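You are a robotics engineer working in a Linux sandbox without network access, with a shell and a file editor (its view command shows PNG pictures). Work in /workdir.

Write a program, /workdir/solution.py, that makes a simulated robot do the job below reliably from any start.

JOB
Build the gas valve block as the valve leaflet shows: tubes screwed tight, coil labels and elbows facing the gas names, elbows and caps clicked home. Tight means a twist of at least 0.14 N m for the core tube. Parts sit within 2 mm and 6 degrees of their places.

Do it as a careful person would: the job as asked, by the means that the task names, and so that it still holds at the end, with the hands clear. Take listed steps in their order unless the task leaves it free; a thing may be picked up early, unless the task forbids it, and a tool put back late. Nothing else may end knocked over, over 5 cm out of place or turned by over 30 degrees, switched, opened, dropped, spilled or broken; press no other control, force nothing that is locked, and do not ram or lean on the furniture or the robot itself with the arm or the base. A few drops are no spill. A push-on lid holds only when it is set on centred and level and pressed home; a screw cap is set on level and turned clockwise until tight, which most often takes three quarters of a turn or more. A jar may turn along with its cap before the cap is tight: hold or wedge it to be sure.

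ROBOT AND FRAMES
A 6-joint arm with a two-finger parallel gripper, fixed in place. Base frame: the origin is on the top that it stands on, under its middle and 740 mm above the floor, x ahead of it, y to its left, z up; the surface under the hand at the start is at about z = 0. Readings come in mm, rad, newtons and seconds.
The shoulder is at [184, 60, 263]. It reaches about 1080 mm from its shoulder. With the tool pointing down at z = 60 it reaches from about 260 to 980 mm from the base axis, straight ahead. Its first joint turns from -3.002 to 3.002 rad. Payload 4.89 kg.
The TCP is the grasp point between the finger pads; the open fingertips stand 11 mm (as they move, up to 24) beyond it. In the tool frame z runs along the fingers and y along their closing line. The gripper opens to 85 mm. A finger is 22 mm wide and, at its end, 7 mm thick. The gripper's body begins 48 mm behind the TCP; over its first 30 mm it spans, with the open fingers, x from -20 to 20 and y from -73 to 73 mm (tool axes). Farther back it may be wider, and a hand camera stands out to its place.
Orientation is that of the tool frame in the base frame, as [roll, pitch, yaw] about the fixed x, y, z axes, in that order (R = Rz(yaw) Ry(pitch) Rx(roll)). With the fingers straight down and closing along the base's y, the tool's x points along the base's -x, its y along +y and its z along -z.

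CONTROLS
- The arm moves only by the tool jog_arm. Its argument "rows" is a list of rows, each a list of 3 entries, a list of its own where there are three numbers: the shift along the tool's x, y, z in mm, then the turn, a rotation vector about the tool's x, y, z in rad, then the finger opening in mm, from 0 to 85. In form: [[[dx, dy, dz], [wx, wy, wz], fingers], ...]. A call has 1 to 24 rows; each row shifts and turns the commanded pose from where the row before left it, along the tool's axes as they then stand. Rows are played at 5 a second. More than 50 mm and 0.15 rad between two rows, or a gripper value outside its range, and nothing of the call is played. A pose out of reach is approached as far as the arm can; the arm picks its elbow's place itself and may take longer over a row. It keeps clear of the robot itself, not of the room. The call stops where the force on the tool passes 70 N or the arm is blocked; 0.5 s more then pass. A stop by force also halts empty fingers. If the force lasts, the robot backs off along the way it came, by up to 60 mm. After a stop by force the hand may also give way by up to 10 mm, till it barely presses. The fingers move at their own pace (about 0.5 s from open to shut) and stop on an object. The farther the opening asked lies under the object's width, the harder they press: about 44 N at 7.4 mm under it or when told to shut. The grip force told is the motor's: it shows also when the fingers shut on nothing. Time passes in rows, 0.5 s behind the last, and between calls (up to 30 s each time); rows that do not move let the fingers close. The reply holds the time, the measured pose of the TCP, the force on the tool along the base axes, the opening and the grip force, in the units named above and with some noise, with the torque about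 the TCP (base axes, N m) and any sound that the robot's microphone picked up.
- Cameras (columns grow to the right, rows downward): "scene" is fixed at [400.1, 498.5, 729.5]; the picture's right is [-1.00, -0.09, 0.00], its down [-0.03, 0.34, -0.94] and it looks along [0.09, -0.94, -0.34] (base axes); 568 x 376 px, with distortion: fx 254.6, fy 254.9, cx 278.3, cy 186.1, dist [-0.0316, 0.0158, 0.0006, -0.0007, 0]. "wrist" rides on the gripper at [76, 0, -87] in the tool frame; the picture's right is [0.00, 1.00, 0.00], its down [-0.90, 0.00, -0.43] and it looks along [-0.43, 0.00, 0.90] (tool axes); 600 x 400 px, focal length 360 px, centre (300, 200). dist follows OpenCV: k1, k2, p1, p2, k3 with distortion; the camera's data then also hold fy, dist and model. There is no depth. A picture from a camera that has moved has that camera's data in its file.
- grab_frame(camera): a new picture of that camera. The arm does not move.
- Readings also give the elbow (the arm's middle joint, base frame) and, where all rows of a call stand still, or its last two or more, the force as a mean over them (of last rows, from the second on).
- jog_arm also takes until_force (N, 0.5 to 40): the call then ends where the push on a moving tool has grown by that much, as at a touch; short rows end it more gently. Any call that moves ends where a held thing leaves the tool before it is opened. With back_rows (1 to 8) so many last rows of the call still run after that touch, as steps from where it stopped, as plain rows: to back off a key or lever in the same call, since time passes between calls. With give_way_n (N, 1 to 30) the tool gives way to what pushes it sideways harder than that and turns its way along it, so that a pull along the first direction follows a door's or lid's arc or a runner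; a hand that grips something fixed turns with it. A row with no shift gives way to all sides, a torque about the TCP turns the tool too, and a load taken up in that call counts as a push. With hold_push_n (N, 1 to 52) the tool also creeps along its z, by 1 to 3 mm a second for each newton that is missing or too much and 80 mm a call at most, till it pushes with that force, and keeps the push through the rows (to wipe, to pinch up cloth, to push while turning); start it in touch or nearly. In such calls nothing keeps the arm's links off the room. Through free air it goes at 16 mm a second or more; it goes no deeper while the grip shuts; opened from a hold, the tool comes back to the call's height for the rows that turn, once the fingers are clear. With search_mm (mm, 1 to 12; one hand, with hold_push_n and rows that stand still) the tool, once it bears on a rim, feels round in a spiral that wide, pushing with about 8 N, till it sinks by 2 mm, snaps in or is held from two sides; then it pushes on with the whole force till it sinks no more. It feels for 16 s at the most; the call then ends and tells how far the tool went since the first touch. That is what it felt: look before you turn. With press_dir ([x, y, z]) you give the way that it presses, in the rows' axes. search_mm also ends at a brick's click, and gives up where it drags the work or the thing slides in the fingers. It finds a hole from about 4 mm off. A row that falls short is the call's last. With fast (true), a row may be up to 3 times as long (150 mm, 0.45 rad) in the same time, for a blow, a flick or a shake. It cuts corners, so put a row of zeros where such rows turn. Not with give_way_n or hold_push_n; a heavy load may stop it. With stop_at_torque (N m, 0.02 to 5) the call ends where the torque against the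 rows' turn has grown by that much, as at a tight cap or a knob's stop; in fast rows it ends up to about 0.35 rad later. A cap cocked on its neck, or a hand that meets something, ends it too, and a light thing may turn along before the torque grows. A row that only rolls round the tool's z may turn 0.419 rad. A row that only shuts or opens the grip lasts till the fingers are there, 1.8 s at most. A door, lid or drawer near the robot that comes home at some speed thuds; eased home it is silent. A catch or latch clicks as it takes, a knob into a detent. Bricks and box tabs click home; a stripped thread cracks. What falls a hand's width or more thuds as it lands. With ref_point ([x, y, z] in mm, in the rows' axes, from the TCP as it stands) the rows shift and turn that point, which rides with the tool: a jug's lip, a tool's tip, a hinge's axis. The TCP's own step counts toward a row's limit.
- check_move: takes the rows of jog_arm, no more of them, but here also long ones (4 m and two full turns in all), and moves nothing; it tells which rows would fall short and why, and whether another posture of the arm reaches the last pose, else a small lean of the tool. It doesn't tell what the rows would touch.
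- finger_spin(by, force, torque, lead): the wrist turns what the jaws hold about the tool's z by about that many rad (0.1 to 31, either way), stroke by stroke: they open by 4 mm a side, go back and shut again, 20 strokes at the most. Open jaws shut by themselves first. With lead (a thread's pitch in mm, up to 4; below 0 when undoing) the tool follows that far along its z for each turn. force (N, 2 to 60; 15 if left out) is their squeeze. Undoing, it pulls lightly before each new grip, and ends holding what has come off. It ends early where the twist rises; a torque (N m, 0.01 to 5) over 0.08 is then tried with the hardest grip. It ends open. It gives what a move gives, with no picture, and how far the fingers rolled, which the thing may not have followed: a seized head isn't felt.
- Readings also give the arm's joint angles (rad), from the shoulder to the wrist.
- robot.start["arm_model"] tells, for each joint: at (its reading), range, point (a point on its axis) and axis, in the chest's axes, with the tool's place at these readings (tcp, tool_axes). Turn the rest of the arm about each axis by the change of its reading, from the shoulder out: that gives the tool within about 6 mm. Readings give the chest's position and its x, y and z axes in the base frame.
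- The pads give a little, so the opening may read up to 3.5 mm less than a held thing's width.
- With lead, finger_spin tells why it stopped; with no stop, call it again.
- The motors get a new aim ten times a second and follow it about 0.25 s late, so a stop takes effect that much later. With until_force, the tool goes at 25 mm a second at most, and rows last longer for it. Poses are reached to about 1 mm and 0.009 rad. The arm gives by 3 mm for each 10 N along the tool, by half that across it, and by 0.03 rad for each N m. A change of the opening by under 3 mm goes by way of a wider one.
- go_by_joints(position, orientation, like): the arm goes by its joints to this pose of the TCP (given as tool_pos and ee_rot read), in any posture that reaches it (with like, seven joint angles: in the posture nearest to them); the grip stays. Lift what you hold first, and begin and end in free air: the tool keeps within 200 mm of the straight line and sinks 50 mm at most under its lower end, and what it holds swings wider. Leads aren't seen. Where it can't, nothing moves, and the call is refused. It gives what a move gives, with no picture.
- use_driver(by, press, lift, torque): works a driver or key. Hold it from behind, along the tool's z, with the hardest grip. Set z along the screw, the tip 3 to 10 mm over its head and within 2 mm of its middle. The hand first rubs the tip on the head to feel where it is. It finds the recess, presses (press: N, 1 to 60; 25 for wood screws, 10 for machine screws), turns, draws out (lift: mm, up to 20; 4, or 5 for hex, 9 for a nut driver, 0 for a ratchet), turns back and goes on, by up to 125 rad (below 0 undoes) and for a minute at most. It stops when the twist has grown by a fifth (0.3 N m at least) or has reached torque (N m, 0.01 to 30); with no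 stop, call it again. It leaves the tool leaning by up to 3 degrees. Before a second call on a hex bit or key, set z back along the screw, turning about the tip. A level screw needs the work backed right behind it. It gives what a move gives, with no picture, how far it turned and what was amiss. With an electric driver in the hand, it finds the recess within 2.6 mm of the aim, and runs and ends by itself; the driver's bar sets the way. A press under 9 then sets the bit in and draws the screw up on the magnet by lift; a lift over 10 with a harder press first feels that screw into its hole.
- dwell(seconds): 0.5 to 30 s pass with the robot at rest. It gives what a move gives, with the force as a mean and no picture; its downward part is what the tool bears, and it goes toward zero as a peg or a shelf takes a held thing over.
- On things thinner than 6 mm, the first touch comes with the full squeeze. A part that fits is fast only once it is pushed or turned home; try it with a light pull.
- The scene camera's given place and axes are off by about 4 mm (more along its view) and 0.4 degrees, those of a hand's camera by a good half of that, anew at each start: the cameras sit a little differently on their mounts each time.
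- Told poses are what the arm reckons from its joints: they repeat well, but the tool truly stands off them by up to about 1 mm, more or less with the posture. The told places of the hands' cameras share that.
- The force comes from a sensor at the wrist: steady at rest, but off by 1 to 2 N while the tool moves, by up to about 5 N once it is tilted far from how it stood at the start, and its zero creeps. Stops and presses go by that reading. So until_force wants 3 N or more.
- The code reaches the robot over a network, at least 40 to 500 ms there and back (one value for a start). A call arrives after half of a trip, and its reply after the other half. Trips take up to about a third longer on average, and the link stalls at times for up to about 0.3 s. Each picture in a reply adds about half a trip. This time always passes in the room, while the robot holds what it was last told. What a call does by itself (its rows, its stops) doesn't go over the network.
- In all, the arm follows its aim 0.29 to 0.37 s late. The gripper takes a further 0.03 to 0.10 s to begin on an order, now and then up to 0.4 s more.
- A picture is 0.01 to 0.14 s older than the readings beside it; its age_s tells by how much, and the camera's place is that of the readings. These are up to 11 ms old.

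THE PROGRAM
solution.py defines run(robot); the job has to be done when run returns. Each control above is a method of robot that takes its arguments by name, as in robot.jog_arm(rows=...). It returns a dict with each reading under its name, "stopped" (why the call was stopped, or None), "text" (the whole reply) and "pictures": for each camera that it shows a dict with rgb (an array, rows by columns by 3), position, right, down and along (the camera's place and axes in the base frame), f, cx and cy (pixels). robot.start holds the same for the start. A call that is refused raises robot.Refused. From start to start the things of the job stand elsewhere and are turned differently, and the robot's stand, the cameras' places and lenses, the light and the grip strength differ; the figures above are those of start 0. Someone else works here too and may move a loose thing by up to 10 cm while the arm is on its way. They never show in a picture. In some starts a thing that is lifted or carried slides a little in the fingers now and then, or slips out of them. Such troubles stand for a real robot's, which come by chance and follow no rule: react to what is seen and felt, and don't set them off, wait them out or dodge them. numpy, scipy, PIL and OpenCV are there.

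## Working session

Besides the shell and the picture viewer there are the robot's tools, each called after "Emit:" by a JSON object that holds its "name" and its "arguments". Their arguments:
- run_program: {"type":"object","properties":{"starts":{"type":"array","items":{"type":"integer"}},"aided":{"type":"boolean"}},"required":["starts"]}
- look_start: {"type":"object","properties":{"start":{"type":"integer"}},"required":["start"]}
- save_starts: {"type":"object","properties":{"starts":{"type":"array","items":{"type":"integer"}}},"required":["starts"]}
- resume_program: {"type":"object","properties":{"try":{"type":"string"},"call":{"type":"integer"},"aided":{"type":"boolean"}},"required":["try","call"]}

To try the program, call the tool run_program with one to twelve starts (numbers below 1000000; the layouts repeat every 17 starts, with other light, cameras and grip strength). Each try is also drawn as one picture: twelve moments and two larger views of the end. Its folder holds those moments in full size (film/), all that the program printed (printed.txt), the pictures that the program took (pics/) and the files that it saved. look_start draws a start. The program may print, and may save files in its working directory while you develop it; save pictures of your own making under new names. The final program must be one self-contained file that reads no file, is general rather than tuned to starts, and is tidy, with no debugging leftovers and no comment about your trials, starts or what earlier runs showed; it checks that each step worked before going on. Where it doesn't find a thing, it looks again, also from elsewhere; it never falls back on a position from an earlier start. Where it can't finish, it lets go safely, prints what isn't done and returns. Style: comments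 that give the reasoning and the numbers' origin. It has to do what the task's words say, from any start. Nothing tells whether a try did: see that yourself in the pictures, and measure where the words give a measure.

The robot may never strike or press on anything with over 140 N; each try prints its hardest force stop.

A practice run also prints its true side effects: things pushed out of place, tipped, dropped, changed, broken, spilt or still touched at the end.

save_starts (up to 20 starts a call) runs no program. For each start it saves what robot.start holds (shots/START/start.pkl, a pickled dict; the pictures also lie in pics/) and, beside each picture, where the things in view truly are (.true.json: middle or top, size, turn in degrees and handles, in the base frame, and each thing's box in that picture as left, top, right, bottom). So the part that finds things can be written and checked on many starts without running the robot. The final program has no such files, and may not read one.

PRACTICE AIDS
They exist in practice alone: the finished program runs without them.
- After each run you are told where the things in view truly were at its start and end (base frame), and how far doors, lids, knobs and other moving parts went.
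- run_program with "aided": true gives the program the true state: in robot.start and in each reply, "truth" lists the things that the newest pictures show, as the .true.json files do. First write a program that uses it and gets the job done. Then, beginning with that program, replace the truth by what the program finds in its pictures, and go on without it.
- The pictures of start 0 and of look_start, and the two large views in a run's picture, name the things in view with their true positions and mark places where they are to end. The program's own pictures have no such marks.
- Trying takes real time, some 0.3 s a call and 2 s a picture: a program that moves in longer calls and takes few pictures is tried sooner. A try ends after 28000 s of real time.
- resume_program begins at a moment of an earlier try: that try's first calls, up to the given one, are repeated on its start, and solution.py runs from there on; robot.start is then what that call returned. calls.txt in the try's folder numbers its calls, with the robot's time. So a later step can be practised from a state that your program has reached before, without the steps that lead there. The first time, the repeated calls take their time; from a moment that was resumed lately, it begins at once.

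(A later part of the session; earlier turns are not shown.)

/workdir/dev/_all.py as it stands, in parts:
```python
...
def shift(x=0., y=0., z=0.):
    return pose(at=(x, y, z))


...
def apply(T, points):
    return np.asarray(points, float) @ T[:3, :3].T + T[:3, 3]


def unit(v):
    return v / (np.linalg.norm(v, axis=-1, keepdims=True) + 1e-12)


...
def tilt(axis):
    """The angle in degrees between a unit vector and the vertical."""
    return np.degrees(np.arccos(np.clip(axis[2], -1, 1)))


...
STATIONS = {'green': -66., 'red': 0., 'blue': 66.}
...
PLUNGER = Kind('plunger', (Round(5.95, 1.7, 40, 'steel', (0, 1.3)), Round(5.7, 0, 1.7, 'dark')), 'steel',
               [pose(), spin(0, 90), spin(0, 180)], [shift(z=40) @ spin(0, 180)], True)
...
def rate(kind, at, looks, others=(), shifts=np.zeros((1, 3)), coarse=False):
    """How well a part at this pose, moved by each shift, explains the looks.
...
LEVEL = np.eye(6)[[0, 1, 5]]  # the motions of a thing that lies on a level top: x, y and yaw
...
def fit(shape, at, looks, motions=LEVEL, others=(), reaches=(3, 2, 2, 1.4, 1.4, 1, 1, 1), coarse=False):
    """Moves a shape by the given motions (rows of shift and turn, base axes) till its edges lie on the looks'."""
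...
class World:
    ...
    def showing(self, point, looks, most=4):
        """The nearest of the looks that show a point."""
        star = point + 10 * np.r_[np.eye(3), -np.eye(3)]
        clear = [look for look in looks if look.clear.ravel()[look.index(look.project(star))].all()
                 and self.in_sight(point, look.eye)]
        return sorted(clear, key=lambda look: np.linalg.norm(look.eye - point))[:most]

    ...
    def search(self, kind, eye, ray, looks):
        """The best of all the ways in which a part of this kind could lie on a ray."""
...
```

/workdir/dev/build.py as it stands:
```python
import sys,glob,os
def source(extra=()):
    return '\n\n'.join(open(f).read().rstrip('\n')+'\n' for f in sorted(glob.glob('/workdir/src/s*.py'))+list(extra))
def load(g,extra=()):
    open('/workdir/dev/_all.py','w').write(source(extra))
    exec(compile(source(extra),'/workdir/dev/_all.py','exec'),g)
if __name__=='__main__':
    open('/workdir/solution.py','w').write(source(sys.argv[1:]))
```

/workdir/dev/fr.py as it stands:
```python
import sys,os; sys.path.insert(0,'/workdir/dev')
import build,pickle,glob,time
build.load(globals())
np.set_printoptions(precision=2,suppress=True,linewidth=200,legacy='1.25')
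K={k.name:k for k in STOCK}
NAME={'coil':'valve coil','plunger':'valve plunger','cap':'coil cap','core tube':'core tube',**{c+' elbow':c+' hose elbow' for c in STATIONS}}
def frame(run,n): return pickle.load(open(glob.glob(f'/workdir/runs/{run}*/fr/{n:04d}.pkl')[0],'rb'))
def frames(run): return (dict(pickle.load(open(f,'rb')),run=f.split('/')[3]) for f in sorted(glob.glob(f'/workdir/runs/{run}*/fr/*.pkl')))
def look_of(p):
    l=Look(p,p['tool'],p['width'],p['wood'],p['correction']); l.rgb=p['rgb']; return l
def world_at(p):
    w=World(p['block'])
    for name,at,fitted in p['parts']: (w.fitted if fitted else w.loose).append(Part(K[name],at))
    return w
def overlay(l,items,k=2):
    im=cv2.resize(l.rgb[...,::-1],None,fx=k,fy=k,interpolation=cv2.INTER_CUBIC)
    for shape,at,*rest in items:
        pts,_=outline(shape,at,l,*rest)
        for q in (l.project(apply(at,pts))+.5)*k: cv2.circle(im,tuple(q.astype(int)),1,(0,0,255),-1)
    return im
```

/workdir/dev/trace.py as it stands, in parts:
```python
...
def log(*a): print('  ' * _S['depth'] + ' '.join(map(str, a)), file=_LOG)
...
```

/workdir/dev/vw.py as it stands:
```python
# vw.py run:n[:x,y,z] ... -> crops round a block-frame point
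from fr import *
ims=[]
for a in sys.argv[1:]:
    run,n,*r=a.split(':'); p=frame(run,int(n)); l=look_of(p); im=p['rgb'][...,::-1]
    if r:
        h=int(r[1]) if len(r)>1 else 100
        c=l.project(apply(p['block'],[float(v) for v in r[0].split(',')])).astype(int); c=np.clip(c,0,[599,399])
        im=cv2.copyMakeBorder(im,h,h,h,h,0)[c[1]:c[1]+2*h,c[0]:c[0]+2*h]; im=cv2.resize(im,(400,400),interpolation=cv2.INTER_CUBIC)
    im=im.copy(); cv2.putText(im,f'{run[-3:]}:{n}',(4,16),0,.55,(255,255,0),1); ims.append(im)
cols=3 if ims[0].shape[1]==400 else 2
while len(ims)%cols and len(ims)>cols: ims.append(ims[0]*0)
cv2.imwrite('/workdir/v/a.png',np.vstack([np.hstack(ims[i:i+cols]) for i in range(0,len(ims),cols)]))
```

```bash
cd /workdir/dev; ls ../runs/015_start120/fr | sed -n 19,32p | tr '\n' ' '; echo; ls ../runs/015_start125/fr | sed -n 19,40p | tr '\n' ' '; python vw.py 015_start120:87:-66,20,50:60 015_start120:131:-66,20,50:60 015_start120:135:-66,20,50:60 2>&1 | tail -1
```

```text
0074.pkl 0082.pkl 0088.pkl 0092.pkl 0100.pkl 0106.pkl 0110.pkl 0118.pkl 0125.pkl 0129.pkl 0133.pkl 0137.pkl 0141.pkl 0145.pkl 
0074.pkl 0082.pkl 0088.pkl 0092.pkl 0100.pkl 0107.pkl 0111.pkl 0115.pkl 0119.pkl 0123.pkl 0127.pkl 0131.pkl 0135.pkl 0139.pkl 0143.pkl 0147.pkl 0151.pkl 0155.pkl 0159.pkl 0163.pkl 0167.pkl 0171.pkl IndexError: list index out of range
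```

```bash
cd /workdir/dev; python vw.py 015_start120:88:-66,20,50:60 015_start120:129:-66,20,50:60 015_start125:107:0,20,50:60 015_start125:111:0,20,50:60 015_start125:115:-308,-68,14:70 015_start125:123:-308,-68,14:70 2>&1 | tail -1
```

```text
(no output)
```

View /workdir/v/a.png

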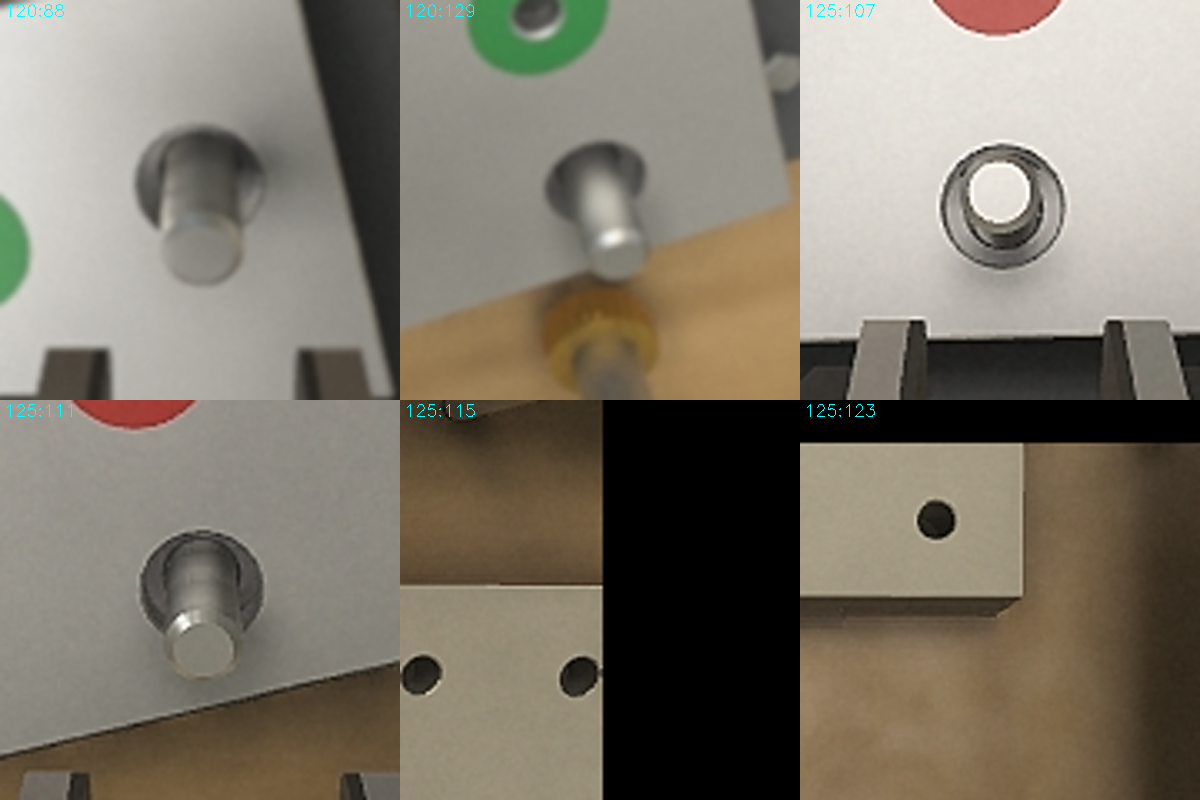

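```bash
cd /workdir/dev; cat > a.py <<'E'
from fr import *
import re
# held fits
for f in sorted(glob.glob('../runs/015*/log.txt')):
    L=open(f).read().split('\n')
    for i,l in enumerate(L):
        if '> sight_held' in l:
            r=[x for x in L[i+1:i+6]]
            sc=[float(re.search(r'\] (-?\d+) e',x).group(1)) for x in r[:4]]
            e=[float(v) for v in re.search(r'err \[([^\]]*)\]',r[0]).group(1).split()]
            ee=float(re.search(r' e(\d\.\d+)',r[0]).group(1))
            if max(sc)>sc[0]*1.1+2 or abs(e[2])>1.5 or ee<.55: print(f[12:20],r[0].strip()[5:],'\n     ',r[4].strip(),sc)
# seated plunger against empty bore
res={0:[],1:[]}
for p in frames('015'):
    if p['block'] is None or not p['parts'] or p['held'] or p.get('dist') is not None: continue
    l=None
    for x in STATIONS.values():
        at=p['block']@shift(x,20,27); m=apply(at,(0,0,25))
        if np.linalg.norm(m-p['position'])>330: continue
        l=l or look_of(p); w=world_at(p)
        if not w.showing(m,[l]) or tilt(unit(l.eye-m))<15: continue
        T=[t for t in p['truth'] if np.hypot(*(t['centre']-m)[:2])<25 and 'manifold' not in t['name']]
        if any(t['name']!='valve plunger' or t['tilt']>3 for t in T): continue
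        a2=fit(PLUNGER.shape,at,[l],LEVEL[:2],[w.block],(2,2,1.4,1))
        res[len(T)>0].append((rate(PLUNGER,at,[l],[w.block])[1][0],rate(PLUNGER,a2,[l],[w.block])[1][0]))
for k in res: print(k,len(res[k]),np.percentile(res[k],[0,2,10,50,90,98,100],axis=0).T)
E
OMP_NUM_THREADS=1 python a.py
```

```text
start119 plunger [-66.2  19.6  58.4] 37 e0.52 c0.83 [err [-0.4  0.5  0.4] tilt 0/0] 
      = <plunger [-66.2  19.6  58.4] t0> [err [-0.4  0.5  0.4] tilt 0/0] [37.0, 38.0, 37.0, 37.0]
start119 plunger [-64.8  22.   58.3] 17 e0.22 c0.81 [err [-0.9 -0.9 -4.7] tilt 0/8] 
      = <plunger [-63.6  24.   62.6] t8> [err [-0.7 -0.3 -0.5] tilt 8/8] [17.0, 46.0, 16.0, 11.0]
start119 plunger [-68.6  22.3  57.7] 24 e0.33 c0.92 [err [ 0.1 -1.3 -6.3] tilt 0/10] 
      = <plunger [-66.5  20.2  57.7] t0> [err [-1.9  0.8 -6.3] tilt 0/10] [24.0, 27.0, 19.0, 26.0]
start119 plunger [-68.   22.1  58.1] 15 e0.19 c0.92 [err [ 0.5 -0.1 -6.9] tilt 0/10] 
      = <plunger [-66.6  20.5  58.1] t0> [err [-0.9  1.5 -6.9] tilt 0/10] [15.0, 28.0, -0.0, -1.0]
start119 plunger [-66.9  19.4  58.4] 48 e0.62 c0.88 [err [ 0.5 -0.6  0.4] tilt 0/0] 
      = <plunger [-69.3  21.7  52.4] t2> [err [ 3.4 -3.5 -5.6] tilt 2/0] [48.0, 55.0, 54.0, 25.0]
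start119 plunger [-66.5  20.5  58.2] 20 e0.25 c0.89 [err [ 4.2 -4.8 -6.8] tilt 0/4] 
      = <plunger [-63.4  17.4  60.5] t5> [err [ 2.2 -2.8 -4.5] tilt 5/4] [20.0, 56.0, 54.0, 31.0]
start119 plunger [-66.2  20.4  58.3] 53 e0.64 c0.86 [err [ 2.7 -3.2 -3.6] tilt 0/0] 
      = <plunger [-66.2  20.4  58.3] t0> [err [ 2.7 -3.2 -3.6] tilt 0/0] [53.0, 56.0, 58.0, 30.0]
start119 plunger [-68.   17.3  58.4] 33 e0.42 c0.86 [err [-2.7 -1.2  4.4] tilt 0/36] 
      = <plunger [-65.7  19.7  53.9] t4> [err [-4.1 -2.6 -0.1] tilt 4/36] [33.0, 52.0, 45.0, 48.0]
start120 plunger [65.6 21.3 57.5] 31 e0.56 c0.72 [err [0.3 0.3 0.5] tilt 0/1] 
      = <plunger [66.6 21.  53.3] t2> [err [-0.  -1.1 -3.7] tilt 2/1] [31.0, 38.0, 38.0, 38.0]
start121 plunger [ 0.2 19.1 57.2] 46 e0.63 c0.86 [err [0.6 0.4 0.3] tilt 0/0] 
      = <plunger [ 1.7 18.2 54.7] t0> [err [-0.9  1.3 -2.2] tilt 0/0] [46.0, 59.0, 57.0, 20.0]
start124 plunger [-65.9  19.   58.4] 38 e0.56 c0.78 [err [-0.2 -0.1  0.4] tilt 0/0] 
      = <plunger [-64.   18.5  55.3] t1> [err [-2.  -1.2 -2.7] tilt 1/0] [38.0, 46.0, 47.0, 25.0]
start124 blue elbow [ 65.7 -22.2  81.1] 71 e0.76 c0.80 [err [-0.6  0.2  0.7] tilt 0/1 yaw 0] 
      = <blue elbow [ 65.6 -25.8  78. ] t1> [err [-3.1  2.8 -2.3] tilt 1/1 yaw 0] [71.0, 86.0, 86.0, 16.0]
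start124 coil [ 65.9  20.1 112.2] 170 e0.56 c0.94 [err [-0.3  0.5  0.2] tilt 1/1 yaw 0] 
      = <coil [ 65.   20.5 109.7] t1> [err [ 0.8  1.2 -2.2] tilt 1/1 yaw 0] [170.0, 194.0, 194.0, 193.0]
start124 cap [ -0.5  20.4 112.4] 71 e0.71 c0.85 [err [-0.1 -0.1 -0.4] tilt 0/0] 
      = <cap [ -0.2  20.6 111.5] t2> [err [-0.2 -0.6 -1.3] tilt 2/0] [71.0, 85.0, 70.0, 50.0]
start125 plunger [-0.5 19.3 58.1] 15 e0.40 c0.88 [err [0.5 0.4 0.1] tilt 0/0] 
      = <plunger [-0.6 20.3 57.6] t0> [err [ 1.4  0.5 -0.4] tilt 0/0] [15.0, 14.0, 12.0, 18.0]
start125 plunger [ 0.2 19.9 60.1] 25 e0.56 c0.68 [err [ 0.2  0.7 -6.9] tilt 0/1] 
      = <plunger [ 1.3 22.4 53.7] t7> [err [  0.6   0.8 -13.5] tilt 7/1] [25.0, 37.0, 40.0, 40.0]
start125 plunger [ 0.7 18.5 59.3] -2 e0.09 c0.63 [err [-0.3 -0.6 32.3] tilt 0/0] 
      = <plunger [ 0.6 20.  57.7] t0> [err [ 1.2 -0.5 30.7] tilt 0/0] [-2.0, 12.0, 16.0, 20.0]
start125 plunger [ 0.7 18.4 59.2] 3 e0.16 c0.62 [err [-0.2 -0.4 32.2] tilt 0/0] 
      = <plunger [ 0.2 19.6 58.1] t0> [err [ 1.   0.1 31.1] tilt 0/0] [3.0, 11.0, 12.0, 20.0]
start126 plunger [-65.6  20.5  57.6] 47 e0.66 c0.75 [err [ 1.6 -1.   1.7] tilt 0/0] 
      = <plunger [-63.   19.8  53.3] t0> [err [-1.2 -0.3 -2.6] tilt 0/0] [47.0, 58.0, 56.0, 57.0]
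start126 cap [-65.6  19.  112.8] 78 e0.75 c0.91 [err [0.4 0.1 0.1] tilt 0/0] 
      = <cap [-65.9  19.9 111. ] t1> [err [ 0.7 -0.9 -1.7] tilt 1/0] [78.0, 89.0, 66.0, 60.0]
start126 cap [ -0.4  20.3 112.3] 75 e0.73 c0.90 [err [ 0.9 -1.4 -0.3] tilt 0/0] 
      = <cap [ -0.6  20.6 111.2] t1> [err [ 1.1 -1.9 -1.4] tilt 1/0] [75.0, 88.0, 62.0, 56.0]
0 51 [[-0.2  -0.18 -0.09 -0.03  0.03  0.05  0.07]
 [-0.1  -0.09 -0.07  0.01  0.11  0.17  0.17]]
1 81 [[0.21 0.24 0.29 0.42 0.58 0.71 0.76]
 [0.25 0.26 0.29 0.43 0.65 0.76 0.8 ]]
```

```bash
cd /workdir; for r in 121 124 126; do echo == $r; grep -h "snap\|pop\|thud\|crack\|click_home\|search_mm" runs/015_start$r/log.txt | sed "s/^ *//; s/{'until_force': \([0-9.]*\)}/u\1/; s/{'hold.*}/FEEL/; s/stopped in row//; s/it sank.*sides/sank/" | cut -c1-100; done; sed -n '/> fill cap green/,$p' runs/015_start121/log.txt | sed 's/^ *//' | grep "^#\|^rate" | sed -n '12,19p' | cut -c1-130;  tac runs/015_start121/log.txt | sed '/> inspect/q' | tac | grep "rate\|matched" | sed 's/^ *//'
```

```text
== 121
#104 t144 jog 3 FEEL -> [-1.1 22.1 75.1] F[-0.3  0.   1. ] w12.1  3: sank 
#123 t183 jog 3 FEEL -> [66.6 22.6 71.9] F[1.5 1.4 0.6] w11.6  3: sank 
#257 t654 jog 7 u18 -> [-87.3 -29.5  67.1] F[ 2.6 -0.5 -0.2] w32.5  7: FORCE snap
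#291 t710 jog 7 u18 -> [ 17.  -29.1  73.6] F[0.  0.6 2. ] w32.5  7: FORCE snap
#328 t778 jog 3 FEEL -> [ 67.5 -21.4  80.5] F[ 2.8 -0.9  0.9] w16.0  3: sank snap
#375 t880 jog 3 FEEL -> [ 2.2 23.8 99.7] F[ 19.2 -10.5   2.6] w32.0  
#394 t919 jog 3 FEEL -> [67.4 23.  98.4] F[-0.2  1.1  0.8] w32.0  3: sank 
#421 t957 jog 7 u18 -> [-65.   20.5 115.5] F[-3.6  2.7 19.2] w21.6  snap
#440 t987 jog 7 u18 -> [  1.4  20.2 115. ] F[-3.   2.4 19.1] w21.6  snap
#459 t1019 jog 3 FEEL -> [ 56.8  20.7 116.4] F[1.7 0.3 0.5] w21.9  3: sank snap
== 124
#86 t113 jog 3 FEEL -> [-66.5  19.8  72.4] F[ 0.4 -0.6  1.4] w11.5  3: sank 
#123 t185 jog 3 FEEL -> [73.5 15.7 72.6] F[ 5.3 -4.4  7.1] w11.5  
#243 t623 jog 3 FEEL -> [-86.  -29.6  70.6] F[-0.7 -0.5  0.1] w32.5  3: sank snap
#263 t666 jog 3 FEEL -> [ 12.5 -43.9  66.3] F[ 1.1 -2.4  1.2] w32.5  3: sank snap
#303 t717 jog 9  -> [  0.7 -22.3  84. ] F[ 0.6  0.4 -0.6] w16.0  pop
#305 t721 jog 7 u18 -> [  0.5 -22.1  82.7] F[-0.1 -0.5  0.8] w16.0  7: FORCE snap
#324 t754 jog 3 FEEL -> [ 65.9 -16.   79.2] F[0.2 1.4 0.4] w16.0  3: sank snap
#371 t839 jog 3 FEEL -> [ 0.6 22.6 98.5] F[0.5 1.5 0.8] w32.0  3: sank 
#390 t888 jog 3 FEEL -> [ 66.3  23.5 103.7] F[-10.   15.2   7.3] w38.8  
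#417 t926 jog 7 u18 -> [-65.4  19.2 117.4] F[-5.5 -0.7 18. ] w21.5  snap
#436 t957 jog 7 u18 -> [ -0.5  20.3 117.2] F[ 1.  -0.1  0.3] w22.0  7: FORCE snap
#455 t983 jog 7 u18 -> [ 68.   21.1 117.6] F[ 0.3  0.4 -0.7] w22.0  7: FORCE snap
== 126
#86 t115 jog 3 FEEL -> [-67.7  20.1  74.2] F[-0.5 -0.5  0.9] w11.5  3: sank 
#105 t147 jog 3 FEEL -> [-0.4 17.9 73.4] F[-0.8 -1.8  0.6] w11.5  3: sank 
#124 t179 jog 3 FEEL -> [65.1 19.3 72.7] F[-0.8 -1.3  1.3] w11.9  3: sank 
#277 t657 jog 7 u18 -> [-87.1 -31.2  68.1] F[-0.5 -2.1  0. ] w32.4  7: FORCE snap
#309 t724 jog 2 u6.0 -> [  0.7 -22.1  82.1] F[-2.4 -0.1  0.4] w15.8  2: FORCE snap
#328 t756 jog 8 u6.0 -> [ 67.2 -14.4  79.2] F[-1.9 -1.1 -2. ] w15.8  8: FORCE snap
#356 t812 jog 3 FEEL -> [-65.3  19.7  99.4] F[-0.6 -1.5  0.7] w32.0  3: sank 
#420 t914 jog 3 FEEL -> [-65.6  20.  117. ] F[-0.1 -1.1  1.4] w21.6  3: sank snap
#439 t944 jog 3 FEEL -> [  0.8  19.2 117. ] F[-0.5 -1.7  1.2] w21.6  3: sank snap
#458 t971 jog 7 u18 -> [ 67.2  17.  118.7] F[-1.4 -1.5  0.7] w22.0  7: FORCE snap
rate cap [-67.4  19.3 111.5] 83 e0.80 c0.92 [err [ 1.   0.8 -1.2] tilt 1/0]
rate cap [-67.5  19.4 112.8] 76 e0.72 c0.92 [err [0.4 1.8 0. ] tilt 10/0]
rate cap [-65.4  15.5 121.5] 55 e0.75 c0.74 [err [-2.6  7.4  8. ] tilt 29/0]
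#418 t951 jog 2  -> [-64.8  20.4 130. ] F[0.8 0.2 1.1] w21.9  
#419 t953 jog 3  -> [-65.2  20.4 130.1] F[0.4 1.  0. ] w21.9  
#420 t954 jog 5 {'until_force': 6.0} -> [-65.2  20.4 117.9] F[0.2 0.9 3.2] w21.9  
#421 t957 jog 7 {'until_force': 18} -> [-65.   20.5 115.5] F[-3.6  2.7 19.2] w21.6  snap
#422 t958 jog 2  -> [-65.   20.5 115.4] F[0.1 0.3 0.1] w29.6  
rate green elbow [-66.  -22.   53.6] 95 e0.75 c0.94 [err [0.7 1.6 0.1] tilt 0/0 yaw 0]
rate red elbow [  0.  -22.   53.6] 96 e0.79 c0.87 [err [0.8 0.8 0.1] tilt 0/0 yaw -0]
rate blue elbow [ 66.  -22.   53.5] 95 e0.75 c0.93 [err [0.8 0.9 0.1] tilt 0/0 yaw -0]
rate coil [-66.   20.   55.7] 191 e0.84 c0.77 [err [0.7 0.8 0.8] tilt 0/0 yaw 0]
rate coil [-0.  20.  55.4] 204 e0.86 c0.76 [err [1.6 1.  0.4] tilt 0/0 yaw 0]
rate coil [66.  20.  55.9] 184 e0.81 c0.75 [err [1.7 1.2 1. ] tilt 0/0 yaw 0]
rate cap [-66.  20.  89.] 77 e0.73 c0.98 [err [ 0.6  1.3 -0.7] tilt 0/0]
rate cap [ 0.  20.  89.2] 94 e0.81 c0.96 [err [ 0.6  1.5 -0.5] tilt 0/0]
rate cap [66.  20.  89.2] 82 e0.80 c0.98 [err [ 0.6  0.7 -0.5] tilt 0/0]
```

```bash
cd /workdir && wc -l src/* dev/*.py && cat src/s1_geom.py src/s2_shapes.py src/s3_things.py
```

```text
   136 src/s1_geom.py
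   182 src/s2_shapes.py
    86 src/s3_things.py
   309 src/s4_vision.py
   193 src/s5_world.py
   407 src/s6_plan.py
   104 src/s7_arm.py
   379 src/s8_job.py
  1810 dev/_all.py
    27 dev/a.py
    97 dev/base.py
     8 dev/build.py
     6 dev/ed.py
    32 dev/exp.py
    14 dev/fake.py
    36 dev/fb.py
    71 dev/fit0.py
    20 dev/fr.py
    16 dev/g1.py
     9 dev/k.py
    29 dev/lay.py
    32 dev/m1.py
    40 dev/m2.py
    24 dev/m3.py
    29 dev/m4.py
    14 dev/m5.py
    16 dev/mont.py
    14 dev/self_exp.py
    21 dev/selfan.py
     9 dev/show.py
   103 dev/survey_exp.py
     6 dev/sv.py
    32 dev/t1.py
    30 dev/t10.py
    25 dev/t11.py
    16 dev/t12.py
    18 dev/t13.py
     7 dev/t14.py
    16 dev/t15.py
    18 dev/t16.py
    13 dev/t17.py
    28 dev/t2.py
    16 dev/t3.py
    36 dev/t4.py
    15 dev/t5.py
    24 dev/t6.py
    22 dev/t7.py
    12 dev/t8.py
    21 dev/t9.py
   108 dev/trace.py
    13 dev/vw.py
  4749 total
import itertools
from collections import namedtuple
from contextlib import suppress
from functools import lru_cache

import cv2
import numpy as np
from scipy import ndimage
from scipy.spatial.transform import Rotation

# ---------------------------------------------------------------------------------------------
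# Poses (4 x 4 matrices, mm) and the arm's kinematics
# ---------------------------------------------------------------------------------------------

UP = np.array([0., 0., 1.])


def pose(turn=np.eye(3), at=(0, 0, 0)):
    T = np.eye(4)
    T[:3, :3], T[:3, 3] = turn, at
    return T


def shift(x=0., y=0., z=0.):
    return pose(at=(x, y, z))


def spin(axis, degrees):
    """A turn about the x (0), y (1) or z (2) axis."""
    T = np.eye(4)
    i, j = (axis + 1) % 3, (axis + 2) % 3
    T[i, i] = T[j, j] = np.cos(np.radians(degrees))
    T[j, i] = np.sin(np.radians(degrees))
    T[i, j] = -T[j, i]
    return T


def inverse(T):
    return pose(T[:3, :3].T, -T[:3, :3].T @ T[:3, 3])


def apply(T, points):
    return np.asarray(points, float) @ T[:3, :3].T + T[:3, 3]


def unit(v):
    return v / (np.linalg.norm(v, axis=-1, keepdims=True) + 1e-12)


def cross(a, b):
    """For single vectors, where numpy's own is slow."""
    return np.array([a[1] * b[2] - a[2] * b[1], a[2] * b[0] - a[0] * b[2], a[0] * b[1] - a[1] * b[0]])


def turn_between(A, B):
    """The rotation vector that takes pose A's axes to pose B's, in A's axes."""
    return Rotation.from_matrix(A[:3, :3].T @ B[:3, :3]).as_rotvec()


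def nudged(T, step):
    """T shifted by step[:3] and turned by step[3:], both in its own axes."""
    return T @ pose(Rotation.from_rotvec(step[3:]).as_matrix(), step[:3])


def apart(A, B):
    return np.linalg.norm(A[:3, 3] - B[:3, 3])


def tilt(axis):
    """The angle in degrees between a unit vector and the vertical."""
    return np.degrees(np.arccos(np.clip(axis[2], -1, 1)))


# Link lengths and joint ranges as robot.start["arm_model"] gives them. Plans stay 0.1 rad inside the
# ranges, and more at the elbow, since a stretched arm follows a straight line badly.
SHOULDER = np.array([60., 0., 263.])
UPPER_ARM, FOREARM, SIDEWAYS, WRIST, HAND = 425., 392., 134., 100., 242.
JOINT_RANGES = np.array([[-2.97, -1.66, 0., -1.15, 0.2, -3.05], [2.97, 1.95, 2.86, 4.76, 2.94, 3.05]])
PLAN_RANGES = JOINT_RANGES + [[.1, .1, .25, .1, .15, .1], [-.1, -.1, -.1, -.1, -.15, -.1]]


def within(q, ranges):
    return ((q >= ranges[0]) & (q <= ranges[1])).all()


def arm_axes(q1):
    """The level directions along and across the arm's plane."""
    return np.array([np.cos(q1), np.sin(q1), 0.]), np.array([-np.sin(q1), np.cos(q1), 0.])


def joints_for(tool):
    """The six joint angles for a tool pose, elbow up as at the start; None if out of reach."""
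    ahead = tool[:3, 2]
    wrist = tool[:3, 3] - HAND * ahead - SHOULDER
    radius = np.hypot(wrist[0], wrist[1])
    if radius < SIDEWAYS + 25:
        return None
    q1 = np.arctan2(wrist[1], wrist[0]) - np.arcsin(SIDEWAYS / radius)
    along, across = arm_axes(q1)
    link = unit(cross(ahead, across))
    x, z = (wrist - WRIST * link) @ along, wrist[2] - WRIST * link[2]
    bend = (x * x + z * z - UPPER_ARM ** 2 - FOREARM ** 2) / (2 * UPPER_ARM * FOREARM)
    if abs(bend) > 1.02:
        return None
    q3 = np.arccos(np.clip(bend, -1, 1))
    q2 = np.arctan2(x, z) - np.arctan2(FOREARM * np.sin(q3), UPPER_ARM + FOREARM * bend)
    q4 = q2 + q3 + np.arctan2(link[2], link @ along)
    q5 = np.arccos(np.clip(ahead @ across, -1, 1))
    q = np.array([q1, q2, q3, q4, q5, np.arctan2(tool[:3, 1] @ link, -tool[:3, 0] @ link)])
    return q if within(q, JOINT_RANGES) else None


def arm_at(q):
    """The tool pose for joint angles q, and the links as (one end, other end, radius)."""
    along, across = arm_axes(q[0])
    elbow = SHOULDER + UPPER_ARM * (np.sin(q[1]) * along + np.cos(q[1]) * UP)
    knuckle = elbow + FOREARM * (np.sin(q[1] + q[2]) * along + np.cos(q[1] + q[2]) * UP)
    link = np.cos(q[3] - q[1] - q[2]) * along + np.sin(q[3] - q[1] - q[2]) * UP
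    ahead = np.cos(q[4]) * across + np.sin(q[4]) * cross(across, link)
    wrist = knuckle + SIDEWAYS * across + WRIST * link
    x = -link * np.cos(q[5]) - cross(ahead, link) * np.sin(q[5])
    tool = pose(np.c_[x, cross(ahead, x), ahead], wrist + HAND * ahead)
    links = [(SHOULDER + 138 * across, elbow + 138 * across, 72), (elbow + 138 * across, elbow, 72),
             (elbow, knuckle, 55), (knuckle - 20 * across, knuckle + SIDEWAYS * across, 52),
             (wrist - 130 * link, wrist, 52), (wrist - 30 * ahead, wrist + 90 * ahead, 48)]
    return tool, links


# The hand camera's pose on the tool, from the robot's description (x right, y down, z ahead).
CAMERA = pose(np.array([[0, 1, 0], [-.9026, 0, -.4305], [-.4305, 0, .9026]]).T, (76, 0, -87))


def view_pose(target, distance, azimuth, slant, roll=0):
    """The tool pose that has the camera look at target from an azimuth, slant degrees off the vertical."""
    camera = pose(at=target) @ spin(2, azimuth - 90) @ spin(0, -slant) @ shift(z=distance) @ spin(0, 180)
    return camera @ spin(2, roll) @ inverse(CAMERA)
# ---------------------------------------------------------------------------------------------
# Solids. A shape is a tuple of them; it serves both to find a thing in pictures and to keep clear of it.
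# ---------------------------------------------------------------------------------------------

class Box:
    WAYS = np.repeat(np.eye(3), 4, 0)
    CORNERS = np.array([np.roll([0., a, b], k) for k in range(3) for a in (-1, 1) for b in (-1, 1)])

    def __init__(self, low, high, colour='', bevel=0.):
        self.low, self.high = np.array(low, float), np.array(high, float)
        self.middle, self.half = (self.low + self.high) / 2, (self.high - self.low) / 2
        self.colour, self.bevel = colour, bevel

    def distance(self, points):
        out = np.abs(points - self.middle) - (self.half - self.bevel)
        return np.linalg.norm(np.maximum(out, 0), axis=-1) + np.minimum(out.max(-1), 0) - self.bevel

    def surface(self, step):
        grid = np.stack(np.meshgrid(*[np.linspace(-1, 1, 2 + int(2 * h / step)) for h in self.half]), -1)
        grid = grid.reshape(-1, 3)
        return self.middle + self.half * grid[np.abs(grid).max(1) == 1]

    def edges(self, eye, step):
        """Points on the edges and the edges' directions."""
        cores = self.middle + self.CORNERS * (self.half - self.bevel)
        # A rounded edge shows its outline where one face is seen, and its crest where both are.
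        out = unit(np.cross(self.WAYS, eye - cores))
        out *= np.sign((out * self.CORNERS).sum(1, keepdims=True))
        out = np.where((out * self.CORNERS).min(1, keepdims=True) < 0, unit(self.CORNERS), out)
        halves = self.WAYS @ self.half - 1.5 * self.bevel
        counts = (2 * halves / step + .3).astype(int)
        edge = np.repeat(np.arange(12), counts)
        along = ((np.arange(len(edge)) - (np.cumsum(counts) - counts)[edge] + .5) / counts[edge] * 2 - 1) * halves[edge]
        return (cores + self.bevel * out)[edge] + along[:, None] * self.WAYS[edge], self.WAYS[edge]


class Round:
    """A cylinder along the x (0), y (1) or z (2) axis, with chamfered ends."""

    def __init__(self, radius, start, end, colour='', chamfers=(0, 0), at=(0, 0, 0), axis=2):
        self.radius, self.start, self.end, self.colour, self.chamfers = radius, start, end, colour, chamfers
        self.at = np.array(at, float)
        self.a, self.u, self.v = np.roll(np.eye(3), -axis, 0)
        self.low = self.at + start * self.a - radius * (self.u + self.v)
        self.high = self.at + end * self.a + radius * (self.u + self.v)
        self.rings = {(radius, start + chamfers[0]), (radius, end - chamfers[1]),
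                      (radius - chamfers[0], start), (radius - chamfers[1], end)}

    def distance(self, points):
        local = points - self.at
        z, out = local @ self.a, np.hypot(local @ self.u, local @ self.v) - self.radius
        beyond = np.maximum(self.start - z, z - self.end)
        plain = np.hypot(np.maximum(out, 0), np.maximum(beyond, 0)) + np.minimum(np.maximum(out, beyond), 0)
        slope = out + np.maximum(self.start + self.chamfers[0] - z, z - self.end + self.chamfers[1])
        return np.maximum(plain, slope * np.sqrt(.5))

    def ring(self, radius, z, step):
        angles = np.linspace(0, 2 * np.pi, max(8, int(2 * np.pi * radius / step)), endpoint=False)[:, None]
        cos, sin = np.cos(angles), np.sin(angles)
        return self.at + z * self.a + radius * (cos * self.u + sin * self.v), cos * self.v - sin * self.u

    def surface(self, step):
        heights = np.linspace(self.start, self.end, 2 + int((self.end - self.start) / step))
        rings = [(self.radius, z) for z in heights]
        rings += itertools.product(np.arange(self.radius - step, 0, -step), (self.start, self.end))
        return np.vstack([self.ring(radius, z, step)[0] for radius, z in rings])

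    def edges(self, eye, step):
        """Points on the rims and on the outline as seen from eye, and the edges' directions."""
        points, ways = map(list, zip(*[self.ring(radius, z, step) for radius, z in sorted(self.rings)]))
        x, y = (eye - self.at) @ self.u, (eye - self.at) @ self.v
        start, length = self.start + self.chamfers[0], self.end - self.start - sum(self.chamfers)
        if np.hypot(x, y) > self.radius and length > 1:
            count = max(1, int(length / step))
            line = self.at + np.outer(start + length * (np.arange(count) + .5) / count, self.a)
            for angle in np.arctan2(y, x) + np.array([-1, 1]) * np.arccos(self.radius / np.hypot(x, y)):
                points.append(line + self.radius * (np.cos(angle) * self.u + np.sin(angle) * self.v))
                ways.append(np.tile(self.a, (count, 1)))
        return np.vstack(points), np.vstack(ways)


class Tent:
    """A leaflet card that leans back from its foot at y = 0; all behind its face counts as solid."""
    LEAN = 27.

    def __init__(self, left, right):
        self.low, self.high = np.array([left, 0., 0.]), np.array([right, 200., 267.])
        self.box = Box(self.low, self.high)

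    def distance(self, points):
        return np.maximum(self.box.distance(points), points @ -spin(0, -self.LEAN)[:3, 1])


class Ground:
    """A grid over the bench in the block's frame. Its covered cells make a solid: unknown things that
    count as 90 mm tall, and as tall as the leaflet along the back of the bench."""
    CELL = 2.
    X, Y = np.meshgrid(np.arange(-700, 760, CELL), np.arange(-420, 400, CELL))
    low, high = np.array([-700., -420., 0.]), np.array([760., 400., 270.])

    def __init__(self, covered):
        self.maps = [(self.CELL * (ndimage.distance_transform_edt(~cells) - 1), height)
                     for cells, height in ((covered, 90), (covered & (self.Y > 150), 270)) if cells.any()]

    @classmethod
    def points(cls, frame, height=0.):
        return apply(frame, np.dstack([cls.X, cls.Y, np.full(cls.X.shape, height)]))

    def distance(self, points):
        cells = np.rint((points[..., :2] - self.low[:2]) / self.CELL).astype(int)
        i, j = cells[..., 1].clip(0, self.X.shape[0] - 1), cells[..., 0].clip(0, self.X.shape[1] - 1)
        return np.min([np.maximum(flat[i, j], points[..., 2] - height) for flat, height in self.maps]
                      + [np.full(i.shape, 999.)], 0)


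def distance_to(shape, points):
    return np.min([solid.distance(points) for solid in shape], 0)


@lru_cache(None)
def surface_of(shape, step=4.):
    points = np.vstack([solid.surface(step) for solid in shape])
    return points[distance_to(shape, points) > -.5]


def fingertip(opening):
    """How far the fingertips stand beyond the TCP: they swing on 57.5 mm links, from 11 mm when open."""
    return np.sqrt(57.5 ** 2 - (opening / 2 - 5.7) ** 2) - 33


PAD_HALF = 11.  # half a finger's width
HAND_BODY = (Box((-20, -45, -105), (20, 45, -48)), Round(40, -150, -78), Box((-56, -20, -128), (-30, 20, -88)),
             Box((54, -22, -112), (98, 22, -65)), Box((30, -10, -135), (80, 10, -95)))


@lru_cache(None)
def finger_shape(opening):
    """Pads, finger backs and links, as measured in pictures of the gripper; the pads come first."""
    y, tip = opening / 2, fingertip(opening)
    # Half the width, how far out, and from where to where along the tool.
    boxes = ((PAD_HALF, y + 7.5, tip - 38, tip), (9, y + 15, tip - 40, tip - 10), (9, y + 21, tip - 45, tip - 24),
             (9, y + 27, tip - 50, tip - 35), (20, y + 15, -50, tip - 37), (14.5, y + 32, -50, tip - 44),
             (14.5, 44 + .7 * y, -50, tip - 53), (14.5, 56 + .4 * y, -105, -48))
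    return tuple(Box((-half, min(side * y, side * out), back), (half, max(side * y, side * out), front))
                 for half, out, back, front in boxes for side in (-1, 1))


@lru_cache(None)
def hand_balls(opening):
    """The hand's surface as points, each with a margin that grows with the doubt about that part's size."""
    fingers = finger_shape(opening)
    groups = [(surface_of(fingers[:4], 4.), 0.), (surface_of(fingers[4:], 8.), .5), (surface_of(HAND_BODY, 10.), 4.)]
    return np.vstack([p for p, _ in groups]), np.concatenate([np.full(len(p), margin) for p, margin in groups])


class Body:
    """A shape at a pose."""

    def __init__(self, shape, at):
        self.shape, self.pose = shape, at
        low, high = np.min([s.low for s in shape], 0), np.max([s.high for s in shape], 0)
        self.hull = Box(low, high)

    def local(self, points):
        return (points - self.pose[:3, 3]) @ self.pose[:3, :3]

    def distance(self, points):
        return distance_to(self.shape, self.local(points))

    def holds(self, points):
        """Which of the points lie inside."""
        local = self.local(points)
        inside = (np.abs(local - self.hull.middle) < self.hull.half).all(-1)
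        if inside.any():
            inside[inside] = distance_to(self.shape, local[inside]) < -.12
        return inside

    def gap(self, points, radii, enough):
        """The least distance to balls of these radii, or enough if it is more."""
        local = self.local(points)
        near = (np.abs(local - self.hull.middle) - self.hull.half).max(1) - radii < enough
        return min(enough, (distance_to(self.shape, local[near]) - radii[near]).min()) if near.any() else enough
# ---------------------------------------------------------------------------------------------
# The things of the job. Sizes are those of the parts, measured in hand-camera pictures.
# The block's frame: origin on the bench under the middle of its top, x from the green to the blue
# station, y away from the gas names. Each part's frame stands as it does when it is fitted.
# ---------------------------------------------------------------------------------------------

STATIONS = {'green': -66., 'red': 0., 'blue': 66.}
BLOCK_TOP, PORT_Y, BORE_Y = 43., -22., 20.
BLOCK = (Box((-102, -42, 0), (102, 42, BLOCK_TOP)), Box((-120, -56, 0), (120, 60, 8)),
         *(Round(5.5, 8, 13, at=(x, y, 0)) for x in (-111, 111) for y in (-26, 30)))
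BLOCK_MARKS = (Box((-102, -42, BLOCK_TOP - .01), (102, 42, BLOCK_TOP)),
               *(Round(radius, BLOCK_TOP, BLOCK_TOP, at=(x, y, 0))
                 for x in STATIONS.values() for radius, y in ((12.9, PORT_Y), (10.15, BORE_Y))))
PLUNGER_RACK = (Box((-80, -90, 0), (80, 90, 19)),)
COIL_RACK = (Box((-90, -75, 0), (90, 75, 5)),
             *(Round(radius, 5, top, at=(x, -44, 0)) for x in (-62, 0, 62) for radius, top in ((8, 11.5), (3.7, 16))))
LEAFLET = (Tent(-211, 211),)
LEAFLET_FACE = (Box((-210, 0, 0), (210, .1, 297)),)


class Kind:
    """A sort of part: its shape, the colour that gives it away, the ways it can lie on a level top, and
    the turns after which it looks much the same."""

    def __init__(self, name, shape, colour, rests, twins, is_round=False):
        self.name, self.shape, self.colour, self.twins, self.is_round = name, shape, colour, twins, is_round
        self.skin = surface_of(shape, 1.2)
        self.colours = np.array([solid.colour for solid in shape])[
            np.argmin([solid.distance(self.skin) - .001 * k for k, solid in enumerate(shape)], 0)]
        self.middle = self.skin[self.colours == colour].mean(0)
        self.rests = [self.laid(turn) for turn in rests]

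    def laid(self, turn):
        """The pose with these axes that stands on z = 0 with its middle over the origin."""
        x, y, _ = turn[:3, :3] @ self.middle
        return pose(turn[:3, :3], (-x, -y, -(self.skin @ turn[2, :3]).min()))


def elbow_kind(colour):
    """The origin is where the hose's axis (along -y) meets the stem's (along -z)."""
    shape = (Round(3.9, -23, -9, 'steel'), Round(7, -22, -7, colour, axis=1), Round(7.5, -24.5, -22, 'dark', axis=1),
             Box((-8, -8, -10), (8, 8, 8), colour, 1.5))
    rests = [spin(1, 90), spin(1, -90), spin(0, 37), spin(0, -90), spin(0, 90), spin(0, 180)]
    return Kind(colour + ' elbow', shape, colour, rests, [spin(1, angle) for angle in (90, 180, 270)])


PLUNGER = Kind('plunger', (Round(5.95, 1.7, 40, 'steel', (0, 1.3)), Round(5.7, 0, 1.7, 'dark')), 'steel',
               [pose(), spin(0, 90), spin(0, 180)], [shift(z=40) @ spin(0, 180)], True)
TUBE = Kind('core tube', (Round(9.3, 0, 6.8, 'yellow'), Round(14.05, 6.8, 18.6, 'yellow'),
                          Round(8.5, 18.6, 51.7, 'steel', (0, 1.3)), Round(4.5, 51.7, 60, 'steel', (0, 1)),
                          Round(6.3, 0, 0, 'hole')), 'yellow', [pose(), spin(0, 99.5)], [], True)
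CAP = Kind('cap', (Round(11.1, 0, 12.5, 'yellow', (0, 1.3)), Round(5, 0, 0, 'hole')), 'yellow',
           [pose(), spin(0, 90), spin(0, 180)], [shift(z=12.5) @ spin(0, 180)], True)
COIL = Kind('coil', (Box((-16, -18, 0), (16, 18, 34), 'dark', 1.5), Box((-10.5, 17, 5), (10.5, 21, 29), 'dark'),
                     *(Box((x - .6, 21, 14.5), (x + .6, 29, 20.5), 'yellow') for x in (-6.9, 0, 6.9)),
                     Box((-12, -18.05, 8.5), (12, -18, 25.5), 'light'), Round(9.5, 0, 0, 'hole'), Round(9.5, 34, 34, 'hole')),
            'dark', [pose(), spin(1, 180), spin(1, 90), spin(1, -90), spin(0, 90), spin(0, -53), spin(0, -127)],
            [shift(z=17) @ pose(turn) @ shift(z=-17) for turn in Rotation.create_group('O').as_matrix()])
OVERTURNED = shift(z=17) @ spin(1, 180) @ shift(z=-17)  # a coil is the same this way up, but for its print
ELBOWS = {colour: elbow_kind(colour) for colour in STATIONS}
STOCK = {COIL: 3, **{kind: 1 for kind in ELBOWS.values()}, TUBE: 3, CAP: 3, PLUNGER: 3}


class Part(Body):
    """A part at a pose, with the score and the shares of its edges and colour that the pictures bore out."""

    def __init__(self, kind, at, score=0., edges=0., colour=0.):
        super().__init__(kind.shape, at)
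        self.kind, self.score, self.edges, self.colour = kind, score, edges, colour
        self.clicked = False

    @property
    def plausible(self):
        return self.edges > .52 and self.colour > .1

    @property
    def middle(self):
        return apply(self.pose, self.hull.middle)

    def overlaps(self, other):
        return other.distance(apply(self.pose, surface_of(self.shape))).min() < -2.5


# The robot's own foot in the base frame: a raised plate, the camera mast and the first joint's housing.
STAND = Body((Box((-120, -215, 65), (152, 130, 97)), Round(36, 0, 1200, at=(-82, -166, 0)),
              Round(80, 0, 330, at=(60, 0, 0))), pose())
```

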